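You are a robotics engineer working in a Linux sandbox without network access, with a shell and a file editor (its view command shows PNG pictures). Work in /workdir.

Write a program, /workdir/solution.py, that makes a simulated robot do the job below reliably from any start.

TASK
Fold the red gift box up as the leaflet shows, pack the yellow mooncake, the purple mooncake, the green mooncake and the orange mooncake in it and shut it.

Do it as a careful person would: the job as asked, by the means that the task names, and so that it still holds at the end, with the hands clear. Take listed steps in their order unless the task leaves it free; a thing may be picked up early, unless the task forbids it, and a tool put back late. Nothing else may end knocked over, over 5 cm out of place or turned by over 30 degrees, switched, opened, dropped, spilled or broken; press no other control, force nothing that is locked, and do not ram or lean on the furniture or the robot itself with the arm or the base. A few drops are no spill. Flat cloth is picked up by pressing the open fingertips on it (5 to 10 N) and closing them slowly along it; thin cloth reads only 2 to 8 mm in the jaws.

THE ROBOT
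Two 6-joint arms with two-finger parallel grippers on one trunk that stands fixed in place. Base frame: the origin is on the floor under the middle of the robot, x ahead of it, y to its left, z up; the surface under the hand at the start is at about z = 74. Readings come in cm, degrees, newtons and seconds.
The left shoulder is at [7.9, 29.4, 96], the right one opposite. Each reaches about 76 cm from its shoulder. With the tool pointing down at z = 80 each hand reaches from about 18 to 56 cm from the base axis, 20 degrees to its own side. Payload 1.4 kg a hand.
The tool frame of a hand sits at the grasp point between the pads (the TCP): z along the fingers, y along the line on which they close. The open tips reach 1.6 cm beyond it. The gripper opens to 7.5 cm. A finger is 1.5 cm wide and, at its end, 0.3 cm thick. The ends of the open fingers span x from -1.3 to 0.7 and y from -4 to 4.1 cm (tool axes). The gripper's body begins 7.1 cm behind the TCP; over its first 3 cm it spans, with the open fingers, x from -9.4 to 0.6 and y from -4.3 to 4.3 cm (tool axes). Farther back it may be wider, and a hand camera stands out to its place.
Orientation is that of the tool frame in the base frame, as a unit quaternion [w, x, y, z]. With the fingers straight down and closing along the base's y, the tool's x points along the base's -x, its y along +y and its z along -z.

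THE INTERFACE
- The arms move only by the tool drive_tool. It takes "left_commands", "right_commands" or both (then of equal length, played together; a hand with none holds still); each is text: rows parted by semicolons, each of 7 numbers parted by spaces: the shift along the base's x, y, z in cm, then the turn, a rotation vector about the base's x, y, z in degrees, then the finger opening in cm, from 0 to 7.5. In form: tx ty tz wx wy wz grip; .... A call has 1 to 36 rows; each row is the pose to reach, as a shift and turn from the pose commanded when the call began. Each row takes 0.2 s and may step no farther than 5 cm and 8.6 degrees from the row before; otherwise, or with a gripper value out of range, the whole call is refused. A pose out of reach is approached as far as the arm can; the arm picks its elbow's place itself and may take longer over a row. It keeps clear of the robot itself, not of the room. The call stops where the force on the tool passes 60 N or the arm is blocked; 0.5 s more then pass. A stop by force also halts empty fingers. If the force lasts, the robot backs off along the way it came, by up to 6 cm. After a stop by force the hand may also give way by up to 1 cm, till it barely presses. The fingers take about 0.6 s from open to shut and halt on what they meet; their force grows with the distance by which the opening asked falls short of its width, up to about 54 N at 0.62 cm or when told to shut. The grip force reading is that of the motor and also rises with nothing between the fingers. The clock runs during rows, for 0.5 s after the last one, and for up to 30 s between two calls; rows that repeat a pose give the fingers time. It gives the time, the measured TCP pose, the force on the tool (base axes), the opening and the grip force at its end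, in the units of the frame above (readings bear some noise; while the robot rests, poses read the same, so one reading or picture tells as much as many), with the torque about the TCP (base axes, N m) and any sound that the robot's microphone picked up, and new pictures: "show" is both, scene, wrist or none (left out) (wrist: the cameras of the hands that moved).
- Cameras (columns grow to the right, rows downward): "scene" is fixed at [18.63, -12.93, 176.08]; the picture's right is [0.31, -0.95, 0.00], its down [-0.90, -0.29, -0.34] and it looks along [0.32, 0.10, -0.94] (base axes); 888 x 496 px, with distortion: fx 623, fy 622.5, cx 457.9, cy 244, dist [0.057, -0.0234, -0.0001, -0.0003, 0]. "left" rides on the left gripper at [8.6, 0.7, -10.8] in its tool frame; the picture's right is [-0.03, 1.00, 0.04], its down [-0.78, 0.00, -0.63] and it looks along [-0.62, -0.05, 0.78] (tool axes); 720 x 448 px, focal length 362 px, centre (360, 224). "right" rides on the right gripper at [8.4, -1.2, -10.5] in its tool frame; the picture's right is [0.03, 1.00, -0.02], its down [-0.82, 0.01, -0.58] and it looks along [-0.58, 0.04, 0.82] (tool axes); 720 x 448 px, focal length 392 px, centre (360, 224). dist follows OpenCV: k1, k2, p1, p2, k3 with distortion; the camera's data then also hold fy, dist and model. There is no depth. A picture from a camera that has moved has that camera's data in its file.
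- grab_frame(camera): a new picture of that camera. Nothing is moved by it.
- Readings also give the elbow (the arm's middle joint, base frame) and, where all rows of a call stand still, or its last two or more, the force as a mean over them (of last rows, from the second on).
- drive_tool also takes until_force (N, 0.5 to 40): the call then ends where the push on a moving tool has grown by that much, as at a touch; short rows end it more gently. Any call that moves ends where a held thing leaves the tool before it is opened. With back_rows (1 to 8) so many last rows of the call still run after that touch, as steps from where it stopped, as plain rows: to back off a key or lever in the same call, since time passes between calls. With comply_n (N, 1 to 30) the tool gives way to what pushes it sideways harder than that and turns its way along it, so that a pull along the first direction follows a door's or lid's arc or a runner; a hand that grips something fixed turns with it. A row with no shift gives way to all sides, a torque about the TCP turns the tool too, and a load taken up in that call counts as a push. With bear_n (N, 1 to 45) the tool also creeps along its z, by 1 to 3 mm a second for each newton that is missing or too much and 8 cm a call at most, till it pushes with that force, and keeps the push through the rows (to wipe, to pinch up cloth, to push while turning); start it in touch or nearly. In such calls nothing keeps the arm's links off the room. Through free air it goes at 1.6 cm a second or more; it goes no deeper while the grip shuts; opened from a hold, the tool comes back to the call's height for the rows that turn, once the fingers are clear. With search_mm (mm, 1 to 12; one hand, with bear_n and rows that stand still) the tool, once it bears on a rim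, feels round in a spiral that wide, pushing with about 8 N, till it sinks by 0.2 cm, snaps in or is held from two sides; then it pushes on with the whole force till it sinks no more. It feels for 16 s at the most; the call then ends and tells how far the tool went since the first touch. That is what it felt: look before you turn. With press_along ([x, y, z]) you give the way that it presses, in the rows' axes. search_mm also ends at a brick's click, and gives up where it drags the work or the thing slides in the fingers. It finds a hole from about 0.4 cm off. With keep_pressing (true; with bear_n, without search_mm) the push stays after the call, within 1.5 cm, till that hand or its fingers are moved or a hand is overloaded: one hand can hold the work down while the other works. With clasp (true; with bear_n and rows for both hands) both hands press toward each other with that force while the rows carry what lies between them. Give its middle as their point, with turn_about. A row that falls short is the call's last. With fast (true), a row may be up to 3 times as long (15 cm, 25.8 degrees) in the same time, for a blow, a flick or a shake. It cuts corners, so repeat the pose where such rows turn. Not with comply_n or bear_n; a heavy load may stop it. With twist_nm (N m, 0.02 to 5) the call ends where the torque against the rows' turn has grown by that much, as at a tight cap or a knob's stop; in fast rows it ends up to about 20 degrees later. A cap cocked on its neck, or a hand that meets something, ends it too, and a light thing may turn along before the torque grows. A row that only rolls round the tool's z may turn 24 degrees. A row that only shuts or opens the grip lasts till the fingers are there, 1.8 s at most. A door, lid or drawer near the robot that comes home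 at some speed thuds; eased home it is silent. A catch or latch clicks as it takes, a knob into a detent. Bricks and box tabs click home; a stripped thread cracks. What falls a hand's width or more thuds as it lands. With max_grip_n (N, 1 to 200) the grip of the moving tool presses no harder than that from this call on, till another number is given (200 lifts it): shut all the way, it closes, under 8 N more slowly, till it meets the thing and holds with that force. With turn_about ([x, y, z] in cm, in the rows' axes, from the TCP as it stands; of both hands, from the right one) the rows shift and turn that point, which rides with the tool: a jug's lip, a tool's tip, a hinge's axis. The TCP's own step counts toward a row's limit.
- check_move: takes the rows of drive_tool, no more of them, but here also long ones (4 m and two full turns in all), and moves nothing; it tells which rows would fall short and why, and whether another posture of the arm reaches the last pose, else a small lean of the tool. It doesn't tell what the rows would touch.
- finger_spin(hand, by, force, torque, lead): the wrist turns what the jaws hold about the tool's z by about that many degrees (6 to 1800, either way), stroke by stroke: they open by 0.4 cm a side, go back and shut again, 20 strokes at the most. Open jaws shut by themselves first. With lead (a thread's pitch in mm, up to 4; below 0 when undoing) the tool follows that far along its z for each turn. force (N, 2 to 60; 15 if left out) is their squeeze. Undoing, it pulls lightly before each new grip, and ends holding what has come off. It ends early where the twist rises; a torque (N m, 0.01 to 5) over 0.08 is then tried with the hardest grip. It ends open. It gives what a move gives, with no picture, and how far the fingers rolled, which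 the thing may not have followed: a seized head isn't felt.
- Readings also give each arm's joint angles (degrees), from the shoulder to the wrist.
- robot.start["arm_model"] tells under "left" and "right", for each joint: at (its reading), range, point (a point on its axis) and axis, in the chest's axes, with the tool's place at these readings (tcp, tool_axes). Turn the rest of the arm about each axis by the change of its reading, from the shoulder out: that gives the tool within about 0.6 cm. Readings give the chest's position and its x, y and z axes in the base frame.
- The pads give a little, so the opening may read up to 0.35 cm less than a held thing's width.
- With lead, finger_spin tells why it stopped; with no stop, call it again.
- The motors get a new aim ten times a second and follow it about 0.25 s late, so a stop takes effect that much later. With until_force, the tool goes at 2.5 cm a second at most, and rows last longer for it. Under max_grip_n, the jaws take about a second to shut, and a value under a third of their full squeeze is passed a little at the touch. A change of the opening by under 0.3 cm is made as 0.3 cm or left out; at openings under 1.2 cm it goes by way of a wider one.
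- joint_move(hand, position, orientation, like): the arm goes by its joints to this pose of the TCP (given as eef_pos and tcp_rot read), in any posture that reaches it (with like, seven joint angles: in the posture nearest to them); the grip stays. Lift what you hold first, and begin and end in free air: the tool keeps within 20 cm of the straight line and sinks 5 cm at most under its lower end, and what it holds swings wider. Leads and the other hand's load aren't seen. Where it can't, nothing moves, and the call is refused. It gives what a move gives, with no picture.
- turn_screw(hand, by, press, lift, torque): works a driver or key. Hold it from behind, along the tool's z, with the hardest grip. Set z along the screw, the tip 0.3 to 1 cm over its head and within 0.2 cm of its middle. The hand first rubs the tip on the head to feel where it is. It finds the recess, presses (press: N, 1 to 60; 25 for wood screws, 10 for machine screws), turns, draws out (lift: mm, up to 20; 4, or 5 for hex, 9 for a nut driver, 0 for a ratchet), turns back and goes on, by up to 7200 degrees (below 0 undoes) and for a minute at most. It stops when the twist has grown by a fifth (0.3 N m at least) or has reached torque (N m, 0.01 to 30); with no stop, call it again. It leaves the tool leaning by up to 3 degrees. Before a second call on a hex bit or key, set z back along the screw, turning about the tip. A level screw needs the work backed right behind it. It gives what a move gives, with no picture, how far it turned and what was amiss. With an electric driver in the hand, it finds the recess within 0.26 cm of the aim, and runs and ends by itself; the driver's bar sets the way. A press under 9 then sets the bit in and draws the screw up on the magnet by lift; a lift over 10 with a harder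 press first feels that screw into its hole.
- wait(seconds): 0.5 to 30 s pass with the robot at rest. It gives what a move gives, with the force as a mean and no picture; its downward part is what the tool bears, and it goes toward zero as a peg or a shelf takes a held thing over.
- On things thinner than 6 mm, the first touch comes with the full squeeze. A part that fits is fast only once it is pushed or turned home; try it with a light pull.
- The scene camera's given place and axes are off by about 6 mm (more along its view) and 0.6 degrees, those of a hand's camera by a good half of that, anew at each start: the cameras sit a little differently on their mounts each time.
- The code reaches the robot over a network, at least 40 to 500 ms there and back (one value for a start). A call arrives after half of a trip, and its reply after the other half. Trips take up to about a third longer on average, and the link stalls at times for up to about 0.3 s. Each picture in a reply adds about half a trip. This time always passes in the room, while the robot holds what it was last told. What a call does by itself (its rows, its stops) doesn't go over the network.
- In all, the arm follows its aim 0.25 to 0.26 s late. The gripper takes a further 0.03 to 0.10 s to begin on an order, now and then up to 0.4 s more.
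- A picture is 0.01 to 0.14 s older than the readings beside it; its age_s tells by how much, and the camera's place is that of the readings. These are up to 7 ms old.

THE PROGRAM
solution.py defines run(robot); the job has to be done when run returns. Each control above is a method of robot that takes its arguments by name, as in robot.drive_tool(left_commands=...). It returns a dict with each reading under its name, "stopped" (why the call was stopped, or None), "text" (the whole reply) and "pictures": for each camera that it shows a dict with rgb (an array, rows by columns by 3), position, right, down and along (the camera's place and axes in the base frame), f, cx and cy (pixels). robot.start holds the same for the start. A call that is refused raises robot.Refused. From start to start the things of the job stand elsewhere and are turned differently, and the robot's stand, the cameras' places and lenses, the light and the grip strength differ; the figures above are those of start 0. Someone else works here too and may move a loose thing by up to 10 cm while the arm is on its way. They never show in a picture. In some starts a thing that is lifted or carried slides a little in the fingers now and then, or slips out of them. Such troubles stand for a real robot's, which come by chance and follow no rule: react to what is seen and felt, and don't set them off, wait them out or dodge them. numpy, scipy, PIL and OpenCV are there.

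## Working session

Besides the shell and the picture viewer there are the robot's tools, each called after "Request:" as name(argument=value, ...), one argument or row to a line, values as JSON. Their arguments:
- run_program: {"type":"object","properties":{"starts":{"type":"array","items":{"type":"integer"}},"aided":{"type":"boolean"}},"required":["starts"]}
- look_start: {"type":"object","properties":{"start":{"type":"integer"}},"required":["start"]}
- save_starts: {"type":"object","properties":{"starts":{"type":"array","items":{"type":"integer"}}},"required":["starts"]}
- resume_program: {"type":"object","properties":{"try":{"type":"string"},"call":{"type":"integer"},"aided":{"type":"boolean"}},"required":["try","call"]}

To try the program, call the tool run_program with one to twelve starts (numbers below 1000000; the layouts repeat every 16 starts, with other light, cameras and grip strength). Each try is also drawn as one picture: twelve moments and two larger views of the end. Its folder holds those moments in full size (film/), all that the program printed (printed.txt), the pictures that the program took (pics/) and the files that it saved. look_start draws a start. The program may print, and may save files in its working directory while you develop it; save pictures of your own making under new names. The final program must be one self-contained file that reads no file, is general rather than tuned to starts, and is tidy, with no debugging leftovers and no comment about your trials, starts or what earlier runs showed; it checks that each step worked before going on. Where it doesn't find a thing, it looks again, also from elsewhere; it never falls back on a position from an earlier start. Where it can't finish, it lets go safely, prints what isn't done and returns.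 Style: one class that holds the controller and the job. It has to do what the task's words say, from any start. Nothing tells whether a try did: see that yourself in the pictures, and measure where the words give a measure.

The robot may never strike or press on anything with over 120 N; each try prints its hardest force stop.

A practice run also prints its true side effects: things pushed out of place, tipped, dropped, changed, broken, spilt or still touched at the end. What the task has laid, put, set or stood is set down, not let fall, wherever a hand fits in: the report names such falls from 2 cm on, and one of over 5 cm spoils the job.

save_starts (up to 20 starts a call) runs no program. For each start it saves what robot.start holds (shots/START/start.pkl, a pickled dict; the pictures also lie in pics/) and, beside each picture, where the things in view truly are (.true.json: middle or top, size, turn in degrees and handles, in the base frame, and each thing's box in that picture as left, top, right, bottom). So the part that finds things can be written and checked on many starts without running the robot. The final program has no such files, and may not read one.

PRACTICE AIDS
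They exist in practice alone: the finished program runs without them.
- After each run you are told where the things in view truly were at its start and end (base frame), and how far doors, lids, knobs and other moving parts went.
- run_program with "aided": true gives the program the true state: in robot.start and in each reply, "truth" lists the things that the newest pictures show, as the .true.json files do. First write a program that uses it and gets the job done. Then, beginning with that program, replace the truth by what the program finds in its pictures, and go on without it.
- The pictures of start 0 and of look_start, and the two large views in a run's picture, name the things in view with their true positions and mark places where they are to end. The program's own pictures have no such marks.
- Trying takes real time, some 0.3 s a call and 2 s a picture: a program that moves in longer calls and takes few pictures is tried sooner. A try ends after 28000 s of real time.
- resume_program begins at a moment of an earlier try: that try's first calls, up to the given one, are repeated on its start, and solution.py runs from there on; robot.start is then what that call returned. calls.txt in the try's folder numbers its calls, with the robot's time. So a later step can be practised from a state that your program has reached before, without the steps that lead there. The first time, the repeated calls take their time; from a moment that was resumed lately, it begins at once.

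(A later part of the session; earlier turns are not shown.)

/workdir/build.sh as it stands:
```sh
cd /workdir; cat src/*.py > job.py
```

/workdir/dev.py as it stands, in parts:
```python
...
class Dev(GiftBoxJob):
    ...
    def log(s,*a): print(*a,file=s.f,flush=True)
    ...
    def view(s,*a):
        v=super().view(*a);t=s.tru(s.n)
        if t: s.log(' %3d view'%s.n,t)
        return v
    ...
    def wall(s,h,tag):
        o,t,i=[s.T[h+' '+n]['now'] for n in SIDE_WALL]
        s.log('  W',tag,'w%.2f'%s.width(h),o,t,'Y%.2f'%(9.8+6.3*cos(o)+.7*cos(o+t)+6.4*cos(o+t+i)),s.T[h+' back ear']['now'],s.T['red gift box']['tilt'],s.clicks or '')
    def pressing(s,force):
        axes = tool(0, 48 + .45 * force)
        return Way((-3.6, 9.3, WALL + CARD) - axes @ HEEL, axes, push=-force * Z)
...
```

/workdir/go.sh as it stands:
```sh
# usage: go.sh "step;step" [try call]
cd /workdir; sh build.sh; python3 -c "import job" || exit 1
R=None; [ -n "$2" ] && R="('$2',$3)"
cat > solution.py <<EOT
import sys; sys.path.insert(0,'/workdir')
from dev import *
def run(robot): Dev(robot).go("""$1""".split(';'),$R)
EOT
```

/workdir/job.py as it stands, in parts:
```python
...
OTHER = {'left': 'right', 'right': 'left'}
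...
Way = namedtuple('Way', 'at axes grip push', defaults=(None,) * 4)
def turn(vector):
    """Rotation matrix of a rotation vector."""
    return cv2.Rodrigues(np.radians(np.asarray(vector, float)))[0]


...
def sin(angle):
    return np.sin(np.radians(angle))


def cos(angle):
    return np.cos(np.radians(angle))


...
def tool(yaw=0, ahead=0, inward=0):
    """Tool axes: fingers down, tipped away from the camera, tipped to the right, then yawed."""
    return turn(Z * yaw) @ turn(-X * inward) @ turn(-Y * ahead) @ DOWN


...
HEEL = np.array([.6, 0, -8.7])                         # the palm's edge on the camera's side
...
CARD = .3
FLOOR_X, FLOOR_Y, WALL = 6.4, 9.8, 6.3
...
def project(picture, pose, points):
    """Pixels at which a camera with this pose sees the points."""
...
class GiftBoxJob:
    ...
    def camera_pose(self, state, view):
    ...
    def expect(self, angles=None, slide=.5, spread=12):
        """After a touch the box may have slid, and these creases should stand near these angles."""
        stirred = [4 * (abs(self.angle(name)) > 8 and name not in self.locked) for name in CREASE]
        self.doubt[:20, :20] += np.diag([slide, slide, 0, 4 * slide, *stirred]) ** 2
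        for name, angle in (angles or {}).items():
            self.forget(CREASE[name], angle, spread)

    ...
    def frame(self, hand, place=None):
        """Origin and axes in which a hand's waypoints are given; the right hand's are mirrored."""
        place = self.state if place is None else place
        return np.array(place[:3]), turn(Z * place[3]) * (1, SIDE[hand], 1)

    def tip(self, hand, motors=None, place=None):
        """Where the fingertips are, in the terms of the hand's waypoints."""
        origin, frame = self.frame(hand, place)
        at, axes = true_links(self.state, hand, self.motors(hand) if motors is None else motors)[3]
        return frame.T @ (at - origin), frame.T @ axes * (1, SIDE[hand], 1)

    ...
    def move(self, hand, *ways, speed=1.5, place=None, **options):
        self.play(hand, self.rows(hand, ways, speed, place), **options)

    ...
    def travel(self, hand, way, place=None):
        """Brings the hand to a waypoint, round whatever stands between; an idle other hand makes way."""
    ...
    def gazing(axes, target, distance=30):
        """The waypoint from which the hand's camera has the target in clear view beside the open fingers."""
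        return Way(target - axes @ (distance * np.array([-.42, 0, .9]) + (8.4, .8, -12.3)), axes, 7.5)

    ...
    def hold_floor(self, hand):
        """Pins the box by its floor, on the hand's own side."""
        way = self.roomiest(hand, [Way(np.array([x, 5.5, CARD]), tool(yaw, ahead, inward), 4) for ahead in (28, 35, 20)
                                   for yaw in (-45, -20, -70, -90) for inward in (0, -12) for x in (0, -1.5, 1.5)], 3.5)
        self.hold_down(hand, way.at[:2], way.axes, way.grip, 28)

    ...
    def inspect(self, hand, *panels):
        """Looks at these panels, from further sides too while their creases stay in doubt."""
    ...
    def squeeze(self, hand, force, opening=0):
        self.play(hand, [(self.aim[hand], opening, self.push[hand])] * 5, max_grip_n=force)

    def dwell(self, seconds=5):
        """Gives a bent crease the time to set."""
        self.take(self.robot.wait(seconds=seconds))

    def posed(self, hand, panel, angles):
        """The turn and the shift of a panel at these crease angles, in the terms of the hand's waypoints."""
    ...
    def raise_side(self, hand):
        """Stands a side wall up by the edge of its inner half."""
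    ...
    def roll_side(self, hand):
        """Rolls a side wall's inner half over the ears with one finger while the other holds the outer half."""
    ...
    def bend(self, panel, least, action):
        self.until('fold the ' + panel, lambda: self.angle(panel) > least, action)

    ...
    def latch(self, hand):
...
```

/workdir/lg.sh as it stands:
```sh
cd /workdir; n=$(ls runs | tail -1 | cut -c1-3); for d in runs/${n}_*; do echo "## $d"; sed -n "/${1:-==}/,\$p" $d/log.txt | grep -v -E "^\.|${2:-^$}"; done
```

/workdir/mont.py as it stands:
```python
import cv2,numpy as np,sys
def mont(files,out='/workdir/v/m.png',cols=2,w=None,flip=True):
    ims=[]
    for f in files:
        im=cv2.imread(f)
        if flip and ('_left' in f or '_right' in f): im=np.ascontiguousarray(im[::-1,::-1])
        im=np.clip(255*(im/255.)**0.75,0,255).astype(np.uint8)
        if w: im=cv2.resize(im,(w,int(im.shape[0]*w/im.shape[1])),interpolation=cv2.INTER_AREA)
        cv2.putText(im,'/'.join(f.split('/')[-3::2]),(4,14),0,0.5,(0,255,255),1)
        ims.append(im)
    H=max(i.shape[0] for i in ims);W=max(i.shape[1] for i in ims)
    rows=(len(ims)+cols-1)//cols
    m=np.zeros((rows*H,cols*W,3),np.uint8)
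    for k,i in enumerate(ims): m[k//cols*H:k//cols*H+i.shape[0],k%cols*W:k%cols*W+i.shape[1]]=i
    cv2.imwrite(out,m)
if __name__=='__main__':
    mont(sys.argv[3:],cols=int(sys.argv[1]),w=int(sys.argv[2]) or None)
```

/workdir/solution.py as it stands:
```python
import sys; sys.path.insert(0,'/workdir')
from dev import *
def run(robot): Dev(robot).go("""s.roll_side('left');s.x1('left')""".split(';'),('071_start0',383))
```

Request:
resume_program(
  try="071_start0",
  call=383,
  aided=true,
)

```text
start 0: the program ran to its end; ended at 726 s after 37 calls; force stops 0; side effects: moon box right back ear is still touched; moon box left side is still touched; moon box left inner is still touched; moon box left roll is still touched; picture: runs/077_start0/film.png
truly, at the start (base frame, cm): red gift box middle [41.1, 4.8, 74.2], turned -88.0 degrees; yellow mooncake middle [48.2, 31.4, 75.2], turned -49.0 degrees; red gift box inside top [41.5, 4.8, 74.3], turned -88.0 degrees; purple mooncake middle [59.1, -26.0, 75.2], turned -62.0 degrees; green mooncake middle [50.6, 41.9, 75.2], turned 158.0 degrees; orange mooncake middle [30.7, -20.9, 75.2], turned 83.0 degrees; red gift box right front ear middle [32.0, -7.8, 74.2], turned to -0.0 degrees (shut 90.0, open 0.0); red gift box front wall middle [31.6, 4.5, 74.2], turned to 0.0 degrees (shut 90.0, open 0.0); red gift box left front ear middle [31.3, 16.9, 74.2], turned to -0.0 degrees (shut 90.0, open 0.0); red gift box left wall top middle [40.6, 21.3, 74.2], turned to 0.0 degrees (shut 90.0, open 0.0); red gift box left outer wall middle [40.7, 17.8, 74.2], turned to 0.0 degrees (shut 90.0, open 0.0); red gift box left inner wall middle [40.5, 24.7, 74.2], turned to 0.0 degrees (shut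 90.0, open 0.0); red gift box right outer wall middle [41.5, -8.2, 74.2], turned to 0.0 degrees (shut 90.0, open 0.0); red gift box right wall top middle [41.6, -11.7, 74.2], turned to 0.0 degrees (shut 90.0, open 0.0); red gift box right inner wall middle [41.7, -15.1, 74.2], turned to 0.0 degrees (shut 90.0, open 0.0); red gift box left back ear middle [50.1, 17.4, 74.2], turned to 0.0 degrees (shut 90.0, open 0.0)
truly, at the end (base frame, cm): red gift box middle [46.0, 2.5, 74.2], turned -100.0 degrees; yellow mooncake middle [40.6, 49.4, 75.2], turned -60.0 degrees; red gift box inside top [46.4, 2.5, 74.3], turned -100.0 degrees; purple mooncake middle [45.5, -42.8, 75.2], turned -109.0 degrees; green mooncake middle [50.6, 41.9, 75.2], turned 158.0 degrees; orange mooncake middle [55.0, -33.6, 75.2], turned -5.0 degrees; red gift box left back ear middle [51.1, 11.3, 77.1], turned to 89.6 degrees (shut 90.0, open 0.0); red gift box right back ear middle [47.7, -7.5, 77.1], turned to 87.3 degrees (shut 90.0, open 0.0); red gift box left inner wall middle [47.6, 11.4, 77.6], turned to 107.5 degrees (shut 90.0, open 0.0); red gift box left outer wall middle [47.8, 12.2, 77.4], turned to 89.8 degrees (shut 90.0, open 0.0); red gift box right front ear middle [40.9, -6.3, 77.1], turned to 86.8 degrees (shut 90.0, open 0.0); red gift box right outer wall middle [43.7, -10.3, 74.2], turned to 0.1 degrees (shut 90.0, open 0.0); red gift box left front ear middle [44.3, 12.5, 77.1], turned to 89.6 degrees (shut 90.0, open 0.0); red gift box right wall top middle [43.1, -13.7, 74.2], turned to 0.7 degrees (shut 90.0, open 0.0); red gift box right lid wing middle [50.2, -9.4, 86.9], turned to 0.4 degrees (shut 90.0, open 0.0); red gift box back wall middle [52.3, 1.4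, 77.4], turned to 91.4 degrees (shut 90.0, open 0.0)
truly, parts that move: red gift box right front ear turns from 90 (shut) to 0 (open) degrees: -0 at the start, -0 to 86.9 on the way, 86.8 at the end; red gift box front wall turns from 90 (shut) to 0 (open) degrees: 0 at the start, 0 to 92.1 on the way, 92.1 at the end; red gift box left front ear turns from 90 (shut) to 0 (open) degrees: -0 at the start, -0 to 90.1 on the way, 89.6 at the end; red gift box left wall top turns from 90 (shut) to 0 (open) degrees: 0 at the start, 0 to 70 on the way, 69 at the end; red gift box left outer wall turns from 90 (shut) to 0 (open) degrees: 0 at the start, 0 to 90.6 on the way, 89.8 at the end; red gift box left inner wall turns from 90 (shut) to 0 (open) degrees: 0 at the start, 0 to 140.5 on the way, 107.5 at the end; red gift box right outer wall turns from 90 (shut) to 0 (open) degrees: 0 at the start, 0 to 0.1 on the way, 0.1 at the end; red gift box right wall top turns from 90 (shut) to 0 (open) degrees: 0 at the start, 0 to 0.7 on the way, 0.7 at the end
```

```bash
cd /workdir && sh lg.sh "== s.x1" | grep -E " W |!!|EXC" | cut -c1-150 | head -40
```

```text
  W press14 w1.01 90.4 58.1 Y9.05 90.0 0 
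  W hard w0.83 90.4 60.2 Y9.15 90.0 0 
  W open w1.25 89.8 69.7 Y8.68 89.6 0 
  W press17 w0.94 90.0 68.9 Y9.15 89.6 0 
  W hard w0.86 90.0 69.1 Y9.16 89.6 0 
  W open w1.25 89.7 69.9 Y8.69 89.6 0 
  W press20 w0.94 90.0 69.0 Y9.15 89.6 0 
  W hard w0.86 90.0 69.1 Y9.15 89.6 0 
  W open w1.25 89.7 70.0 Y8.66 89.6 0 
  W press23 w0.94 90.0 68.9 Y9.15 89.6 0 
  W hard w0.86 90.0 69.2 Y9.15 89.6 0 
  W open w1.25 89.7 70.0 Y8.67 89.6 0 
```

```bash
cd /workdir && python3 - <<'E'
s=open('dev.py').read()
s=s.replace("6.4*cos(o+t+i)),","6.4*cos(o+t+i)),'z%.3f'%(6.3*sin(o)+.7*sin(o+t)+6.4*sin(o+t+i)-.15*abs(cos(o+t+i))),")
a=s.index("    def pressing(");b=s.index("ALL=")
s=s[:a]+'''    def pressing(s,force,out=0,grip=None,side=0):
        axes = tool(0, 48 + .45 * force)@turn(-X*out)
        return Way((-3.6, 9.3, WALL + CARD) - axes @ HEEL, axes, grip,push=-force * Z+side*Y)
    def x1(s,h):
        s.clicks=0;s.log(s.pressing(0,8).at)
        s.move(h,s.pressing(10),speed=.5);s.wall(h,'press10')
        s.move(h,s.pressing(10,5,2,2),speed=.2);s.wall(h,'out5')
        s.move(h,s.pressing(10,8,2,3),speed=.2);s.wall(h,'out8')
        for f,o in ((14,8),(14,11),(18,11),(22,11),(22,14),(22,8)):
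            s.move(h,s.pressing(f,o,2,3),speed=.5);s.wall(h,'press%d %d'%(f,o))
            if s.clicks>1: break
        s.move(h,s.pressing(0,0,2.5));s.wall(h,'off')
'''+s[b:]
open('dev.py','w').write(s)
E
sh go.sh "s.roll_side('left');s.x1('left')" 071_start0 383
```

```text
(no output)
```

Request:
resume_program(
  try="071_start0",
  call=383,
  aided=true,
)

```text
start 0: the program ran to its end; ended at 703 s after 24 calls; force stops 0; side effects: moon box right back ear is still touched; moon box left side is still touched; moon box left inner is still touched; moon box left roll is still touched; picture: runs/078_start0/film.png
truly, at the start (base frame, cm): red gift box middle [41.1, 4.8, 74.2], turned -88.0 degrees; yellow mooncake middle [48.2, 31.4, 75.2], turned -49.0 degrees; red gift box inside top [41.5, 4.8, 74.3], turned -88.0 degrees; purple mooncake middle [59.1, -26.0, 75.2], turned -62.0 degrees; green mooncake middle [50.6, 41.9, 75.2], turned 158.0 degrees; orange mooncake middle [30.7, -20.9, 75.2], turned 83.0 degrees; red gift box right front ear middle [32.0, -7.8, 74.2], turned to -0.0 degrees (shut 90.0, open 0.0); red gift box front wall middle [31.6, 4.5, 74.2], turned to 0.0 degrees (shut 90.0, open 0.0); red gift box left front ear middle [31.3, 16.9, 74.2], turned to -0.0 degrees (shut 90.0, open 0.0); red gift box left wall top middle [40.6, 21.3, 74.2], turned to 0.0 degrees (shut 90.0, open 0.0); red gift box left outer wall middle [40.7, 17.8, 74.2], turned to 0.0 degrees (shut 90.0, open 0.0); red gift box left inner wall middle [40.5, 24.7, 74.2], turned to 0.0 degrees (shut 90.0, open 0.0); red gift box right outer wall middle [41.5, -8.2, 74.2], turned to 0.0 degrees (shut 90.0, open 0.0); red gift box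 right wall top middle [41.6, -11.7, 74.2], turned to 0.0 degrees (shut 90.0, open 0.0); red gift box right inner wall middle [41.7, -15.1, 74.2], turned to 0.0 degrees (shut 90.0, open 0.0); red gift box left back ear middle [50.1, 17.4, 74.2], turned to 0.0 degrees (shut 90.0, open 0.0)
truly, at the end (base frame, cm): red gift box middle [46.2, 2.9, 74.2], turned -101.0 degrees; yellow mooncake middle [40.6, 49.4, 75.2], turned -60.0 degrees; red gift box inside top [46.6, 2.8, 74.3], turned -101.0 degrees; purple mooncake middle [45.5, -42.8, 75.2], turned -109.0 degrees; green mooncake middle [50.6, 41.9, 75.2], turned 158.0 degrees; orange mooncake middle [55.0, -33.6, 75.2], turned -5.0 degrees; red gift box left back ear middle [51.5, 11.5, 77.1], turned to 89.5 degrees (shut 90.0, open 0.0); red gift box left inner wall middle [47.9, 11.1, 77.8], turned to 99.4 degrees (shut 90.0, open 0.0); red gift box right back ear middle [47.7, -7.3, 77.1], turned to 86.0 degrees (shut 90.0, open 0.0); red gift box left outer wall middle [48.2, 12.6, 77.4], turned to 88.9 degrees (shut 90.0, open 0.0); red gift box right front ear middle [40.9, -5.9, 77.1], turned to 86.8 degrees (shut 90.0, open 0.0); red gift box right outer wall middle [43.7, -9.9, 74.2], turned to 0.1 degrees (shut 90.0, open 0.0); red gift box left front ear middle [44.7, 12.9, 77.1], turned to 89.5 degrees (shut 90.0, open 0.0); red gift box right wall top middle [43.0, -13.3, 74.2], turned to 0.7 degrees (shut 90.0, open 0.0); red gift box back wall middle [52.4, 1.6, 77.4], turned to 91.3 degrees (shut 90.0, open 0.0); red gift box right lid wing middle [50.2, -9.2, 86.9], turned to 0.4 degrees (shut 90.0, open 0.0)
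truly, parts that move: red gift box right front ear turns from 90 (shut) to 0 (open) degrees: -0 at the start, -0 to 86.9 on the way, 86.8 at the end; red gift box front wall turns from 90 (shut) to 0 (open) degrees: 0 at the start, 0 to 92.1 on the way, 92.1 at the end; red gift box left front ear turns from 90 (shut) to 0 (open) degrees: -0 at the start, -0 to 90.2 on the way, 89.5 at the end; red gift box left wall top turns from 90 (shut) to 0 (open) degrees: 0 at the start, 0 to 71.2 on the way, 64.4 at the end; red gift box left outer wall turns from 90 (shut) to 0 (open) degrees: 0 at the start, 0 to 90.6 on the way, 88.9 at the end; red gift box left inner wall turns from 90 (shut) to 0 (open) degrees: 0 at the start, 0 to 140.5 on the way, 99.4 at the end; red gift box right outer wall turns from 90 (shut) to 0 (open) degrees: 0 at the start, 0 to 0.2 on the way, 0.1 at the end; red gift box right wall top turns from 90 (shut) to 0 (open) degrees: 0 at the start, 0 to 0.7 on the way, 0.7 at the end
```

```bash
cd /workdir && sh lg.sh "== s.x1" | cut -c1-130 | head -40
```

```text
## runs/078_start0
== s.x1('left') from call 397 t 687.4
[ 3.2 10.5  1.3]
 398 x1 l 2.5,9.6,1.7 e -1.2,0.3,-0.1 w0.8   liw=121 lwt=58
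  W press10 w0.83 90.4 58.4 Y9.15 z0.262 89.9 1 
 399 x1 l 2.9,9.9,1.7 e -0.8,-0.1,-0.1 w1.9   liw=103 lwt=71
  W out5 w1.92 89.6 71.2 Y8.47 z0.153 89.6 0 
 400 x1 l 2.9,10.0,1.8 e -0.7,-0.5,-0.0 w2.0   
  W out8 w2.03 89.6 71.2 Y8.49 z0.151 89.6 0 
 401 x1 l 2.8,10.0,1.8 e -0.9,-0.5,-0.3 w2.0   
  W press14 8 w1.98 89.6 71.1 Y8.50 z0.152 89.6 0 
 402 x1 l 3.0,10.2,1.8 e -0.7,-0.7,-0.3 w1.6   liw=110 lwt=69
  W press14 11 w1.61 90.0 69.1 Y9.08 z0.148 89.6 0 
 403 x1 l 2.7,10.4,1.3 e -1.2,-0.6,-1.0 w2.1  table:0.3 liw=107 llw=7
  W press18 11 w2.11 89.8 69.8 Y8.82 z0.145 89.6 0 
 404 x1 l 2.7,10.3,1.4 e -1.3,-0.7,-1.2 w2.1  table:-0.0 
  W press22 11 w2.08 89.7 70.3 Y8.82 z0.141 89.6 0 
 405 x1 l 2.7,10.4,1.4 e -1.2,-1.0,-1.3 w2.1  table:-0.0 
  W press22 14 w2.13 89.8 69.7 Y8.82 z0.146 89.6 0 
   !! {'stopped': 'stopped in row 2 (left hand): the held thing left the tool; the commanded pose is now the measured one'}
 406 x1 l 3.6,9.9,2.8 e -0.4,-0.6,0.3 w1.9  table:-0.0 
  W press22 8 w1.90 89.7 69.0 Y8.67 z0.163 89.6 0 
 407 x1 l 3.6,9.3,2.0 e 0.4,0.0,0.8 w2.5  table:0.2 box(46.2 2.9 74.2 -11 t0) liw=99 lwt=64
  W off w2.50 88.9 64.4 Y7.39 z0.458 89.5 0 
```

```bash
cd /workdir && python3 - <<'E'
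s=open('dev.py').read()
b=s.index("ALL=")
s=s[:b]+'''    def snap(s,h,name,target,half=40):
        v=s.view(h);P=s.frame(h)[0]+s.frame(h)[1]@target;px=project(v.picture,s.camera_pose(s.state,v),P)
        im=cv2.getRectSubPix(v.picture['rgb'],(3*half,2*half),tuple(map(float,px)))
        cv2.imwrite(name+'.png',cv2.resize(im,(600,400),interpolation=cv2.INTER_CUBIC)[...,::-1])
    def x2(s,h):
        spin,shift=s.posed(h,'left inner wall',{});T=spin@(-3.4,23,.15)+shift;s.log(T)
        for i,(yaw,ahead,inw) in enumerate(((0,50,0),(-80,35,0),(0,-10,25))):
            s.travel(h,s.gazing(tool(yaw,ahead,inw),T,17));s.snap(h,'c%d'%i,T)
        T=np.array([-3.4,9.1,.3])
        s.travel(h,s.gazing(tool(60,-10,0),T,23));s.snap(h,'c3',T)
'''+s[b:]
open('dev.py','w').write(s)
E
sh go.sh "s.x2('left')" 071_start0 383
```

```text
(no output)
```

Request:
resume_program(
  try="071_start0",
  call=383,
  aided=true,
)

```text
start 0: the program ran to its end; ended at 676 s after 8 calls; force stops 0; side effects: moon box right back ear is still touched; picture: runs/079_start0/film.png
truly, at the start (base frame, cm): red gift box middle [41.1, 4.8, 74.2], turned -88.0 degrees; yellow mooncake middle [48.2, 31.4, 75.2], turned -49.0 degrees; red gift box inside top [41.5, 4.8, 74.3], turned -88.0 degrees; purple mooncake middle [59.1, -26.0, 75.2], turned -62.0 degrees; green mooncake middle [50.6, 41.9, 75.2], turned 158.0 degrees; orange mooncake middle [30.7, -20.9, 75.2], turned 83.0 degrees; red gift box right front ear middle [32.0, -7.8, 74.2], turned to -0.0 degrees (shut 90.0, open 0.0); red gift box front wall middle [31.6, 4.5, 74.2], turned to 0.0 degrees (shut 90.0, open 0.0); red gift box left front ear middle [31.3, 16.9, 74.2], turned to -0.0 degrees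 (shut 90.0, open 0.0); red gift box left wall top middle [40.6, 21.3, 74.2], turned to 0.0 degrees (shut 90.0, open 0.0); red gift box left outer wall middle [40.7, 17.8, 74.2], turned to 0.0 degrees (shut 90.0, open 0.0); red gift box left inner wall middle [40.5, 24.7, 74.2], turned to 0.0 degrees (shut 90.0, open 0.0); red gift box right outer wall middle [41.5, -8.2, 74.2], turned to 0.0 degrees (shut 90.0, open 0.0); red gift box right wall top middle [41.6, -11.7, 74.2], turned to 0.0 degrees (shut 90.0, open 0.0); red gift box right inner wall middle [41.7, -15.1, 74.2], turned to 0.0 degrees (shut 90.0, open 0.0); red gift box left back ear middle [50.1, 17.4, 74.2], turned to 0.0 degrees (shut 90.0, open 0.0)
truly, at the end (base frame, cm): red gift box middle [46.1, 2.6, 74.2], turned -100.0 degrees; yellow mooncake middle [40.6, 49.4, 75.2], turned -60.0 degrees; red gift box inside top [46.5, 2.5, 74.3], turned -100.0 degrees; purple mooncake middle [45.5, -42.8, 75.2], turned -109.0 degrees; orange mooncake middle [55.0, -33.6, 75.2], turned -5.0 degrees; red gift box right back ear middle [48.9, -7.7, 78.0], turned to 87.5 degrees (shut 90.0, open 0.0); red gift box right front ear middle [41.0, -6.3, 77.1], turned to 86.9 degrees (shut 90.0, open 0.0); red gift box right outer wall middle [43.8, -10.2, 74.2], turned to 0.1 degrees (shut 90.0, open 0.0); red gift box left front ear middle [44.4, 12.6, 77.1], turned to 88.3 degrees (shut 90.0, open 0.0); red gift box left inner wall middle [48.8, 18.3, 82.0], turned to 22.4 degrees (shut 90.0, open 0.0); red gift box left wall top middle [48.6, 16.9, 78.9], turned to 1.3 degrees (shut 90.0, open 0.0); red gift box left outer wall middle [48.2, 14.5, 76.4], turned to 44.9 degrees (shut 90.0, open 0.0); red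 gift box right wall top middle [43.2, -13.6, 74.2], turned to 0.7 degrees (shut 90.0, open 0.0); red gift box left back ear middle [52.3, 11.3, 78.0], turned to 86.5 degrees (shut 90.0, open 0.0); red gift box right lid wing middle [54.3, -10.1, 86.2], turned to 0.4 degrees (shut 90.0, open 0.0); red gift box back wall middle [53.3, 1.3, 77.2], turned to 71.9 degrees (shut 90.0, open 0.0)
truly, parts that move: red gift box right front ear turns from 90 (shut) to 0 (open) degrees: -0 at the start, -0 to 86.9 on the way, 86.9 at the end; red gift box front wall turns from 90 (shut) to 0 (open) degrees: 0 at the start, 0 to 92.1 on the way, 92.1 at the end; red gift box left front ear turns from 90 (shut) to 0 (open) degrees: -0 at the start, -0 to 88.3 on the way, 88.3 at the end; red gift box left wall top turns from 90 (shut) to 0 (open) degrees: 0 at the start, 0 to 1.3 on the way, 1.3 at the end; red gift box left outer wall turns from 90 (shut) to 0 (open) degrees: 0 at the start, 0 to 44.9 on the way, 44.9 at the end; red gift box left inner wall turns from 90 (shut) to 0 (open) degrees: 0 at the start, 0 to 22.4 on the way, 22.4 at the end; red gift box right outer wall turns from 90 (shut) to 0 (open) degrees: 0 at the start, 0 to 0.1 on the way, 0.1 at the end; red gift box right wall top turns from 90 (shut) to 0 (open) degrees: 0 at the start, 0 to 0.7 on the way, 0.7 at the end
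```

```bash
cd /workdir && sh lg.sh "== s.x2" | cut -c1-130 | head -20; python3 mont.py 2 600 runs/079_start0/c?.png
```

```text
## runs/079_start0
== s.x2('left') from call 383 t 662.4
[-3.4 17.  10.8]
 388 travel l -1.7,17.7,13.7 e -0.1,0.3,0.1 w7.4   LIM4 
 390 travel l -3.2,8.8,8.5 e -0.6,-0.1,-0.3 w7.4   LIM4 
```

View /workdir/v/m.png

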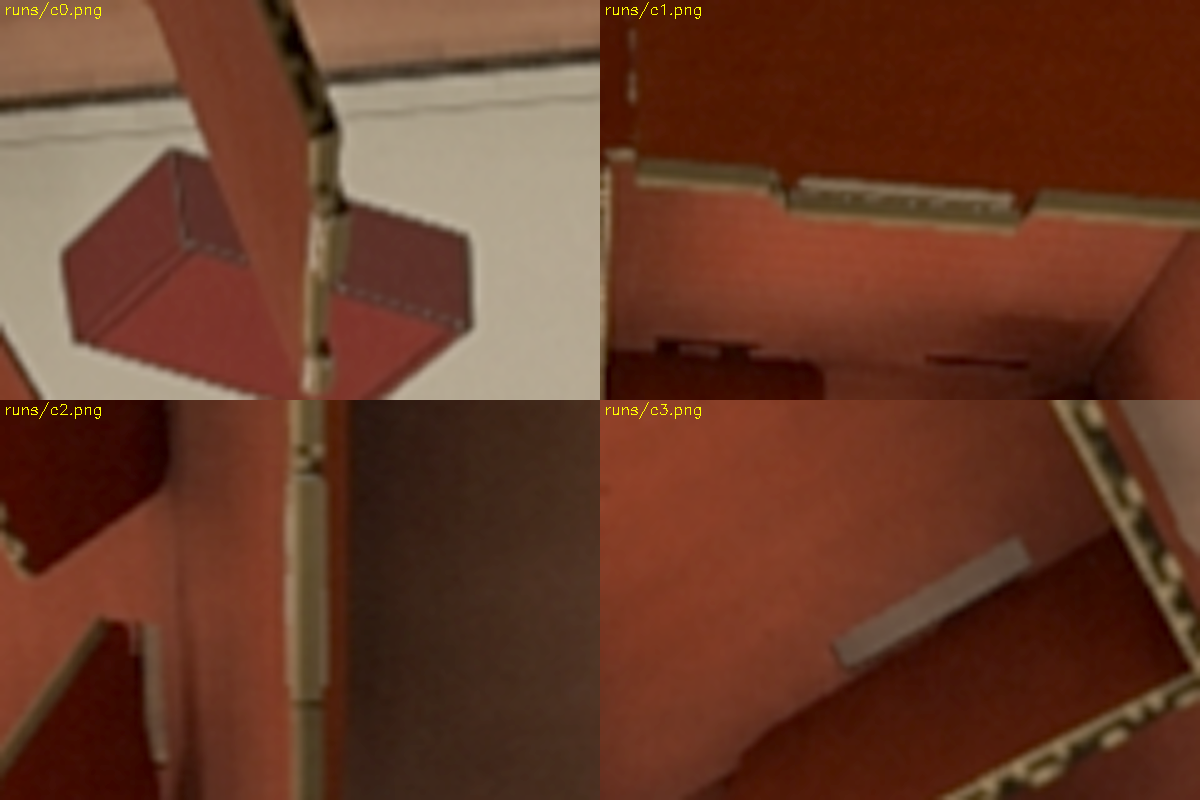

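```bash
cd /workdir && python3 - <<'E'
s=open('dev.py').read()
s=s.replace("'Y%.2f'%","'Y%.3f'%")
a=s.index("    def x1(");b=s.index("    def snap(")
s=s[:a]+'''    def x1(s,h):
        s.clicks=0
        s.move(h,s.pressing(17),speed=.5);s.wall(h,'press')
        for f in (7,7,10,10,5,7,14):
            s.squeeze(h,f,1.3);s.wall(h,'open')
            if s.clicks>1: break
            s.squeeze(h,f);s.squeeze(h,f);s.wall(h,'sq%d'%f)
        s.move(h,s.pressing(0,0,1.3));s.wall(h,'off');return s.clicks>1
    seat_tabs=x1
    def x3(self):
        first,second='left','right'
        self.roll_side(first)
        self.latch(first)
        self.move(second, Way(push=0 * Z), Way(grip=2), Way())
        at, axes = self.tip(second)
        self.move(second, Way(at - 3 * axes[:, 2] + 4 * Z))
        self.inspect(second, second + ' outer wall')
        self.bend(second + ' outer wall', 35, lambda attempt: self.raise_side(second))
        self.roll_side(second)
        self.latch(second)
'''+s[b:]
open('dev.py','w').write(s)
E
sh go.sh "s.x3()" 071_start0 383
```

```text
(no output)
```

Request:
resume_program(
  try="071_start0",
  call=383,
  aided=true,
)

```text
start 0: the program ran to its end; ended at 733 s after 40 calls; force stops 0; side effects: moon box right back ear is still touched; moon box left side is still touched; moon box left inner is still touched; picture: runs/080_start0/film.png
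truly, at the start (base frame, cm): red gift box middle [41.1, 4.8, 74.2], turned -88.0 degrees; yellow mooncake middle [48.2, 31.4, 75.2], turned -49.0 degrees; red gift box inside top [41.5, 4.8, 74.3], turned -88.0 degrees; purple mooncake middle [59.1, -26.0, 75.2], turned -62.0 degrees; green mooncake middle [50.6, 41.9, 75.2], turned 158.0 degrees; orange mooncake middle [30.7, -20.9, 75.2], turned 83.0 degrees; red gift box right front ear middle [32.0, -7.8, 74.2], turned to -0.0 degrees (shut 90.0, open 0.0); red gift box front wall middle [31.6, 4.5, 74.2], turned to 0.0 degrees (shut 90.0, open 0.0); red gift box left front ear middle [31.3, 16.9, 74.2], turned to -0.0 degrees (shut 90.0, open 0.0); red gift box left wall top middle [40.6, 21.3, 74.2], turned to 0.0 degrees (shut 90.0, open 0.0); red gift box left outer wall middle [40.7, 17.8, 74.2], turned to 0.0 degrees (shut 90.0, open 0.0); red gift box left inner wall middle [40.5, 24.7, 74.2], turned to 0.0 degrees (shut 90.0, open 0.0); red gift box right outer wall middle [41.5, -8.2, 74.2], turned to 0.0 degrees (shut 90.0, open 0.0); red gift box right wall top middle [41.6, -11.7, 74.2], turned to 0.0 degrees (shut 90.0, open 0.0); red gift box right inner wall middle [41.7, -15.1, 74.2], turned to 0.0 degrees (shut 90.0, open 0.0); red gift box left back ear middle [50.1, 17.4, 74.2], turned to 0.0 degrees (shut 90.0, open 0.0)
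truly, at the end (base frame, cm): red gift box middle [46.0, 2.6, 74.2], turned -101.0 degrees; yellow mooncake middle [40.6, 49.4, 75.2], turned -60.0 degrees; red gift box inside top [46.4, 2.5, 74.3], turned -101.0 degrees; purple mooncake middle [45.5, -42.8, 75.2], turned -109.0 degrees; green mooncake middle [50.6, 41.9, 75.2], turned 158.0 degrees; orange mooncake middle [55.0, -33.6, 75.2], turned -5.0 degrees; red gift box left back ear middle [51.1, 11.3, 77.1], turned to 89.6 degrees (shut 90.0, open 0.0); red gift box right back ear middle [47.6, -7.5, 77.1], turned to 87.3 degrees (shut 90.0, open 0.0); red gift box left outer wall middle [47.8, 12.2, 77.4], turned to 89.9 degrees (shut 90.0, open 0.0); red gift box left inner wall middle [47.6, 11.4, 77.7], turned to 110.2 degrees (shut 90.0, open 0.0); red gift box right front ear middle [40.8, -6.3, 77.1], turned to 86.7 degrees (shut 90.0, open 0.0); red gift box right outer wall middle [43.6, -10.2, 74.2], turned to 0.4 degrees (shut 90.0, open 0.0); red gift box left front ear middle [44.3, 12.5, 77.1], turned to 89.6 degrees (shut 90.0, open 0.0); red gift box right wall top middle [43.0, -13.6, 74.2], turned to 0.7 degrees (shut 90.0, open 0.0); red gift box back wall middle [52.2, 1.4, 77.4], turned to 91.4 degrees (shut 90.0, open 0.0); red gift box right lid wing middle [50.1, -9.4, 86.9], turned to 0.4 degrees (shut 90.0, open 0.0)
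truly, parts that move: red gift box right front ear turns from 90 (shut) to 0 (open) degrees: -0 at the start, -0 to 86.9 on the way, 86.7 at the end; red gift box front wall turns from 90 (shut) to 0 (open) degrees: 0 at the start, 0 to 92.1 on the way, 92.1 at the end; red gift box left front ear turns from 90 (shut) to 0 (open) degrees: -0 at the start, -0 to 90.1 on the way, 89.6 at the end; red gift box left wall top turns from 90 (shut) to 0 (open) degrees: 0 at the start, 0 to 72.7 on the way, 65.5 at the end; red gift box left outer wall turns from 90 (shut) to 0 (open) degrees: 0 at the start, 0 to 90.6 on the way, 89.9 at the end; red gift box left inner wall turns from 90 (shut) to 0 (open) degrees: 0 at the start, 0 to 140.5 on the way, 110.2 at the end; red gift box right outer wall turns from 90 (shut) to 0 (open) degrees: 0 at the start, 0 to 0.5 on the way, 0.4 at the end; red gift box right wall top turns from 90 (shut) to 0 (open) degrees: 0 at the start, 0 to 0.7 on the way, 0.7 at the end
```

```bash
cd /workdir && sh lg.sh "== s.x3" | grep -E " W |!!|EXC" | cut -c1-130 | head -40
```

```text
  W press w0.86 90.4 60.0 Y9.147 z0.246 89.9 2 
  W open w1.30 89.6 70.3 Y8.618 z0.152 89.6 0 
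  W sq7 w1.30 89.7 70.2 Y8.640 z0.150 89.6 0 
  W open w1.43 89.7 70.3 Y8.640 z0.149 89.6 0 
  W sq7 w1.35 89.7 70.0 Y8.652 z0.152 89.6 0 
  W open w1.33 89.6 70.4 Y8.617 z0.151 89.6 0 
  W sq10 w1.27 89.7 70.2 Y8.640 z0.150 89.6 0 
  W open w1.43 89.7 70.2 Y8.629 z0.151 89.6 0 
  W sq10 w0.94 90.0 69.3 Y9.145 z0.147 89.6 0 
  W open w1.51 89.4 72.7 Y8.353 z0.151 89.6 0 
  W sq5 w1.51 89.4 72.6 Y8.343 z0.154 89.6 0 
  W open w1.51 89.4 72.6 Y8.354 z0.152 89.6 0 
  W sq7 w1.51 89.4 72.6 Y8.354 z0.152 89.6 0 
  W open w1.46 89.4 72.3 Y8.388 z0.152 89.6 0 
  W sq14 w1.43 89.5 72.1 Y8.411 z0.150 89.6 0 
  W off w1.30 89.9 65.5 Y8.684 z0.199 89.6 0 
EXC Unfinished('the tabs of the left wall did not click') [('x3', 96), ('latch', 1604)]
```

```bash
cd /workdir && python3 - <<'E'
s=open('dev.py').read()
a=s.index("    def x1(");b=s.index("    seat_tabs=x1")
s=s[:a]+'''    def x1(s,h):
        s.clicks=0
        for side,out in ((7,2),(0,0),(-4,0),(0,-3)):
            s.move(h,s.pressing(8),speed=.5);s.squeeze(h,4,1.3);s.move(h,s.pressing(2),speed=.5);s.wall(h,'set')
            s.squeeze(h,4);s.dwell(3);s.wall(h,'sq')
            for f in (10,15,20,25):
                s.move(h,s.pressing(f,out,None,side*min(1,f/20)),speed=.5);s.dwell(3);s.wall(h,'press%d s%d o%d'%(f,side,out))
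                if s.clicks>1: break
            s.squeeze(h,4,1.3);s.wall(h,'open')
            if s.clicks>1: break
        s.move(h,s.pressing(0,0,1.3));s.wall(h,'off');return s.clicks>1
'''+s[b:]
open('dev.py','w').write(s)
E
sh go.sh "s.x3()" 071_start0 383
```

```text
(no output)
```

Request:
resume_program(
  try="071_start0",
  call=383,
  aided=true,
)

```text
start 0: the program ran to its end; ended at 717 s after 29 calls; force stops 0; side effects: moon box right back ear is still touched; moon box left side is still touched; moon box left inner is still touched; moon box left roll is still touched; picture: runs/081_start0/film.png
truly, at the start (base frame, cm): red gift box middle [41.1, 4.8, 74.2], turned -88.0 degrees; yellow mooncake middle [48.2, 31.4, 75.2], turned -49.0 degrees; red gift box inside top [41.5, 4.8, 74.3], turned -88.0 degrees; purple mooncake middle [59.1, -26.0, 75.2], turned -62.0 degrees; green mooncake middle [50.6, 41.9, 75.2], turned 158.0 degrees; orange mooncake middle [30.7, -20.9, 75.2], turned 83.0 degrees; red gift box right front ear middle [32.0, -7.8, 74.2], turned to -0.0 degrees (shut 90.0, open 0.0); red gift box front wall middle [31.6, 4.5, 74.2], turned to 0.0 degrees (shut 90.0, open 0.0); red gift box left front ear middle [31.3, 16.9, 74.2], turned to -0.0 degrees (shut 90.0, open 0.0); red gift box left wall top middle [40.6, 21.3, 74.2], turned to 0.0 degrees (shut 90.0, open 0.0); red gift box left outer wall middle [40.7, 17.8, 74.2], turned to 0.0 degrees (shut 90.0, open 0.0); red gift box left inner wall middle [40.5, 24.7, 74.2], turned to 0.0 degrees (shut 90.0, open 0.0); red gift box right outer wall middle [41.5, -8.2, 74.2], turned to 0.0 degrees (shut 90.0, open 0.0); red gift box right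 wall top middle [41.6, -11.7, 74.2], turned to 0.0 degrees (shut 90.0, open 0.0); red gift box right inner wall middle [41.7, -15.1, 74.2], turned to 0.0 degrees (shut 90.0, open 0.0); red gift box left back ear middle [50.1, 17.4, 74.2], turned to 0.0 degrees (shut 90.0, open 0.0)
truly, at the end (base frame, cm): red gift box middle [45.9, 2.8, 74.2], turned -100.0 degrees; yellow mooncake middle [40.6, 49.4, 75.2], turned -60.0 degrees; red gift box inside top [46.3, 2.8, 74.3], turned -100.0 degrees; purple mooncake middle [45.5, -42.8, 75.2], turned -109.0 degrees; green mooncake middle [50.6, 41.9, 75.2], turned 158.0 degrees; orange mooncake middle [55.0, -33.6, 75.2], turned -5.0 degrees; red gift box left back ear middle [51.0, 11.6, 77.1], turned to 89.6 degrees (shut 90.0, open 0.0); red gift box right back ear middle [47.6, -7.3, 77.1], turned to 87.0 degrees (shut 90.0, open 0.0); red gift box left inner wall middle [47.6, 11.9, 77.6], turned to 111.0 degrees (shut 90.0, open 0.0); red gift box left outer wall middle [47.7, 12.5, 77.4], turned to 90.0 degrees (shut 90.0, open 0.0); red gift box right front ear middle [40.8, -6.0, 77.1], turned to 86.8 degrees (shut 90.0, open 0.0); red gift box right outer wall middle [43.6, -10.0, 74.2], turned to 0.2 degrees (shut 90.0, open 0.0); red gift box left front ear middle [44.2, 12.8, 77.1], turned to 89.6 degrees (shut 90.0, open 0.0); red gift box right wall top middle [43.0, -13.4, 74.2], turned to 0.7 degrees (shut 90.0, open 0.0); red gift box left lid wing middle [53.8, 12.6, 86.9], turned to 6.7 degrees (shut 90.0, open 0.0); red gift box right lid wing middle [50.1, -9.1, 86.9], turned to 0.4 degrees (shut 90.0, open 0.0)
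truly, parts that move: red gift box right front ear turns from 90 (shut) to 0 (open) degrees: -0 at the start, -0 to 86.9 on the way, 86.8 at the end; red gift box front wall turns from 90 (shut) to 0 (open) degrees: 0 at the start, 0 to 92.1 on the way, 92.1 at the end; red gift box left front ear turns from 90 (shut) to 0 (open) degrees: -0 at the start, -0 to 90.1 on the way, 89.6 at the end; red gift box left wall top turns from 90 (shut) to 0 (open) degrees: 0 at the start, 0 to 69.8 on the way, 69 at the end; red gift box left outer wall turns from 90 (shut) to 0 (open) degrees: 0 at the start, 0 to 90.6 on the way, 90 at the end; red gift box left inner wall turns from 90 (shut) to 0 (open) degrees: 0 at the start, 0 to 140.1 on the way, 111 at the end; red gift box right outer wall turns from 90 (shut) to 0 (open) degrees: 0 at the start, 0 to 0.2 on the way, 0.2 at the end; red gift box right wall top turns from 90 (shut) to 0 (open) degrees: 0 at the start, 0 to 0.7 on the way, 0.7 at the end
```

```bash
cd /workdir && sh lg.sh "== s.x3" | grep -E " W |!!|EXC" | cut -c1-130 | head -50
```

```text
  W set w1.35 89.8 69.4 Y8.710 z0.154 89.6 0 
  W sq w0.99 90.1 68.0 Y9.140 z0.161 89.7 0 
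  W press10 s7 o2 w0.99 90.0 68.2 Y9.139 z0.160 89.6 0 
  W press15 s7 o2 w0.99 90.0 68.8 Y9.147 z0.153 89.6 0 
  W press20 s7 o2 w0.96 90.0 69.2 Y9.146 z0.149 89.6 0 
   !! {'stopped': 'stopped in row 2 (left hand): the arm was blocked; the commanded pose is now the measured one', 'stops so far':
EXC Unfinished('the left hand was stopped: stopped in row 2 (left hand): the arm was blocked; the commanded pose is now the measur
```

```bash
cd /workdir && python3 - <<'E'
s=open('dev.py').read()
a=s.index("    def x1(");b=s.index("    seat_tabs=x1")
s=s[:a]+'''    def x1(s,h):
        s.clicks=0;o=OTHER[h]
        s.move(o, Way(push=0 * Z), Way(grip=2), Way())
        at, axes = s.tip(o)
        s.move(o, Way(at - 3 * axes[:, 2] + 4 * Z));s.expect({'left outer wall':90,'left wall top':60,'left inner wall':120},0,1);s.wall(h,'free')
        s.hold_floor(o);s.wall(h,'held')
        def P(f,side,up=0):
            w=s.pressing(f,5,2.2,side);return w._replace(at=w.at+up*Z)
        s.move(h,P(0,6,.5),speed=.3);s.wall(h,'out')
        s.move(h,P(0,9,.5),speed=.3);s.wall(h,'out')
        for f,side in ((5,9),(10,9),(15,9),(20,9),(20,6),(20,3),(20,0)):
            s.move(h,P(f,side),speed=.5);s.dwell(2);s.wall(h,'press%d s%d'%(f,side))
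            if s.clicks>1: break
        s.move(h,s.pressing(0,0,1.3));s.wall(h,'off');return s.clicks>1
'''+s[b:]
open('dev.py','w').write(s)
E
sh go.sh "s.roll_side('left');s.x1('left')" 071_start0 383
```

```text
(no output)
```

Request:
resume_program(
  try="071_start0",
  call=383,
  aided=true,
)

```text
start 0: the program ran to its end; ended at 732 s after 38 calls; force stops 0; side effects: moon box is still touched; moon box left side is still touched; picture: runs/082_start0/film.png
truly, at the start (base frame, cm): red gift box middle [41.1, 4.8, 74.2], turned -88.0 degrees; yellow mooncake middle [48.2, 31.4, 75.2], turned -49.0 degrees; red gift box inside top [41.5, 4.8, 74.3], turned -88.0 degrees; purple mooncake middle [59.1, -26.0, 75.2], turned -62.0 degrees; green mooncake middle [50.6, 41.9, 75.2], turned 158.0 degrees; orange mooncake middle [30.7, -20.9, 75.2], turned 83.0 degrees; red gift box right front ear middle [32.0, -7.8, 74.2], turned to -0.0 degrees (shut 90.0, open 0.0); red gift box front wall middle [31.6, 4.5, 74.2], turned to 0.0 degrees (shut 90.0, open 0.0); red gift box left front ear middle [31.3, 16.9, 74.2], turned to -0.0 degrees (shut 90.0, open 0.0); red gift box left wall top middle [40.6, 21.3, 74.2], turned to 0.0 degrees (shut 90.0, open 0.0); red gift box left outer wall middle [40.7, 17.8, 74.2], turned to 0.0 degrees (shut 90.0, open 0.0); red gift box left inner wall middle [40.5, 24.7, 74.2], turned to 0.0 degrees (shut 90.0, open 0.0); red gift box right outer wall middle [41.5, -8.2, 74.2], turned to 0.0 degrees (shut 90.0, open 0.0); red gift box right wall top middle [41.6, -11.7, 74.2], turned to 0.0 degrees (shut 90.0, open 0.0); red gift box right inner wall middle [41.7, -15.1, 74.2], turned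 to 0.0 degrees (shut 90.0, open 0.0); red gift box left back ear middle [50.1, 17.4, 74.2], turned to 0.0 degrees (shut 90.0, open 0.0)
truly, at the end (base frame, cm): red gift box middle [46.0, 2.5, 74.2], turned -100.0 degrees; yellow mooncake middle [40.6, 49.4, 75.2], turned -60.0 degrees; red gift box inside top [46.4, 2.4, 74.3], turned -100.0 degrees; purple mooncake middle [45.5, -42.8, 75.2], turned -109.0 degrees; green mooncake middle [50.6, 41.9, 75.2], turned 158.0 degrees; orange mooncake middle [55.0, -33.6, 75.2], turned -5.0 degrees; red gift box left back ear middle [51.3, 11.2, 77.4], turned to 89.6 degrees (shut 90.0, open 0.0); red gift box left inner wall middle [47.6, 11.5, 77.5], turned to 100.5 degrees (shut 90.0, open 0.0); red gift box left outer wall middle [47.7, 12.2, 77.4], turned to 89.7 degrees (shut 90.0, open 0.0); red gift box left wall top middle [47.7, 11.9, 80.6], turned to 78.7 degrees (shut 90.0, open 0.0); red gift box right front ear middle [40.8, -6.9, 77.2], turned to 75.2 degrees (shut 90.0, open 0.0); red gift box right back ear middle [48.0, -7.7, 77.4], turned to 86.3 degrees (shut 90.0, open 0.0); red gift box left front ear middle [44.3, 12.5, 77.2], turned to 89.6 degrees (shut 90.0, open 0.0); red gift box right outer wall middle [43.8, -10.3, 74.2], turned to 0.1 degrees (shut 90.0, open 0.0); red gift box front wall middle [39.8, 3.6, 77.3], turned to 91.2 degrees (shut 90.0, open 0.0); red gift box back wall middle [52.5, 1.4, 77.4], turned to 86.9 degrees (shut 90.0, open 0.0)
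truly, parts that move: red gift box right front ear turns from 90 (shut) to 0 (open) degrees: -0 at the start, -0 to 86.9 on the way, 75.2 at the end; red gift box front wall turns from 90 (shut) to 0 (open) degrees: 0 at the start, 0 to 92.1 on the way, 91.2 at the end; red gift box left front ear turns from 90 (shut) to 0 (open) degrees: -0 at the start, -0 to 90.1 on the way, 89.6 at the end; red gift box left wall top turns from 90 (shut) to 0 (open) degrees: 0 at the start, 0 to 78.7 on the way, 78.7 at the end; red gift box left outer wall turns from 90 (shut) to 0 (open) degrees: 0 at the start, 0 to 90.6 on the way, 89.7 at the end; red gift box left inner wall turns from 90 (shut) to 0 (open) degrees: 0 at the start, 0 to 140.2 on the way, 100.5 at the end; red gift box right outer wall turns from 90 (shut) to 0 (open) degrees: 0 at the start, 0 to 0.1 on the way, 0.1 at the end; red gift box right wall top turns from 90 (shut) to 0 (open) degrees: 0 at the start, 0 to 0.7 on the way, 0.7 at the end
```

```bash
cd /workdir && sh lg.sh "== s.x1" | cut -c1-130 | head -50
```

```text
## runs/082_start0
== s.x1('left') from call 400 t 689.9
 401 x1 r 2.7,9.4,3.1 e 0.2,-0.1,0.4 w2.0   liw=123 lwt=57
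 402 x1 r 0.4,9.4,9.1 e 0.0,-0.1,0.1 w2.0   
  W free w0.86 90.5 57.6 Y9.151 z0.270 89.9 0 
 404 hold_down r -0.8,6.1,-0.5 e -0.8,0.6,-0.8 w4.0   rfe=77
  W held w0.86 90.4 58.3 Y9.147 z0.263 89.9 0 
 405 x1 l 2.9,10.4,1.8 e -0.4,0.3,0.1 w2.2   bw=83
  W out w2.18 90.4 55.2 Y8.899 z0.295 90.0 0 
 406 x1 l 3.0,10.7,1.9 e -0.3,0.6,0.1 w2.2   
  W out w2.18 90.5 57.8 Y9.116 z0.267 90.0 0 
 407 x1 l 3.0,10.7,1.9 e -0.5,0.6,0.3 w2.2   liw=119 lwt=60
  W press5 s9 w2.18 90.3 62.7 Y9.143 z0.218 89.8 0 
 409 x1 l 3.0,10.6,1.9 e -0.6,0.6,0.1 w2.2   liw=115 lwt=65
  W press10 s9 w2.16 90.0 68.3 Y9.150 z0.159 89.6 0 
 411 x1 l 2.7,10.7,1.4 e -1.1,0.7,-0.7 w2.2  table:0.4 liw=111 lwt=69
  W press15 s9 w2.16 89.9 69.8 Y9.154 z0.143 89.6 0 
 413 x1 l 2.7,10.7,1.3 e -1.3,0.6,-1.1 w2.1  table:0.1 
  W press20 s9 w2.16 89.9 70.5 Y9.096 z0.134 89.6 0 
 415 x1 l 2.7,10.5,1.4 e -1.3,0.5,-1.0 w2.2  table:0.1 liw=109
  W press20 s6 w2.18 89.8 70.8 Y9.050 z0.131 89.6 0 
 417 x1 l 2.7,10.3,1.4 e -1.3,0.3,-1.0 w2.2  table:0.1 
  W press20 s3 w2.21 89.8 71.0 Y9.027 z0.128 89.6 0 
 419 x1 l 2.7,10.0,1.4 e -1.3,-0.0,-1.0 w2.2  table:0.1 
  W press20 s0 w2.21 89.8 71.0 Y9.027 z0.128 89.6 0 
   !! {'heard': 'click, click'}
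 421 x1 l 3.5,9.6,1.9 e 0.2,0.3,0.7 w1.3  table:0.3 bw=87 liw=100 lwt=79
  W off w1.27 89.7 78.7 Y9.024 z0.039 89.6 0 2
```

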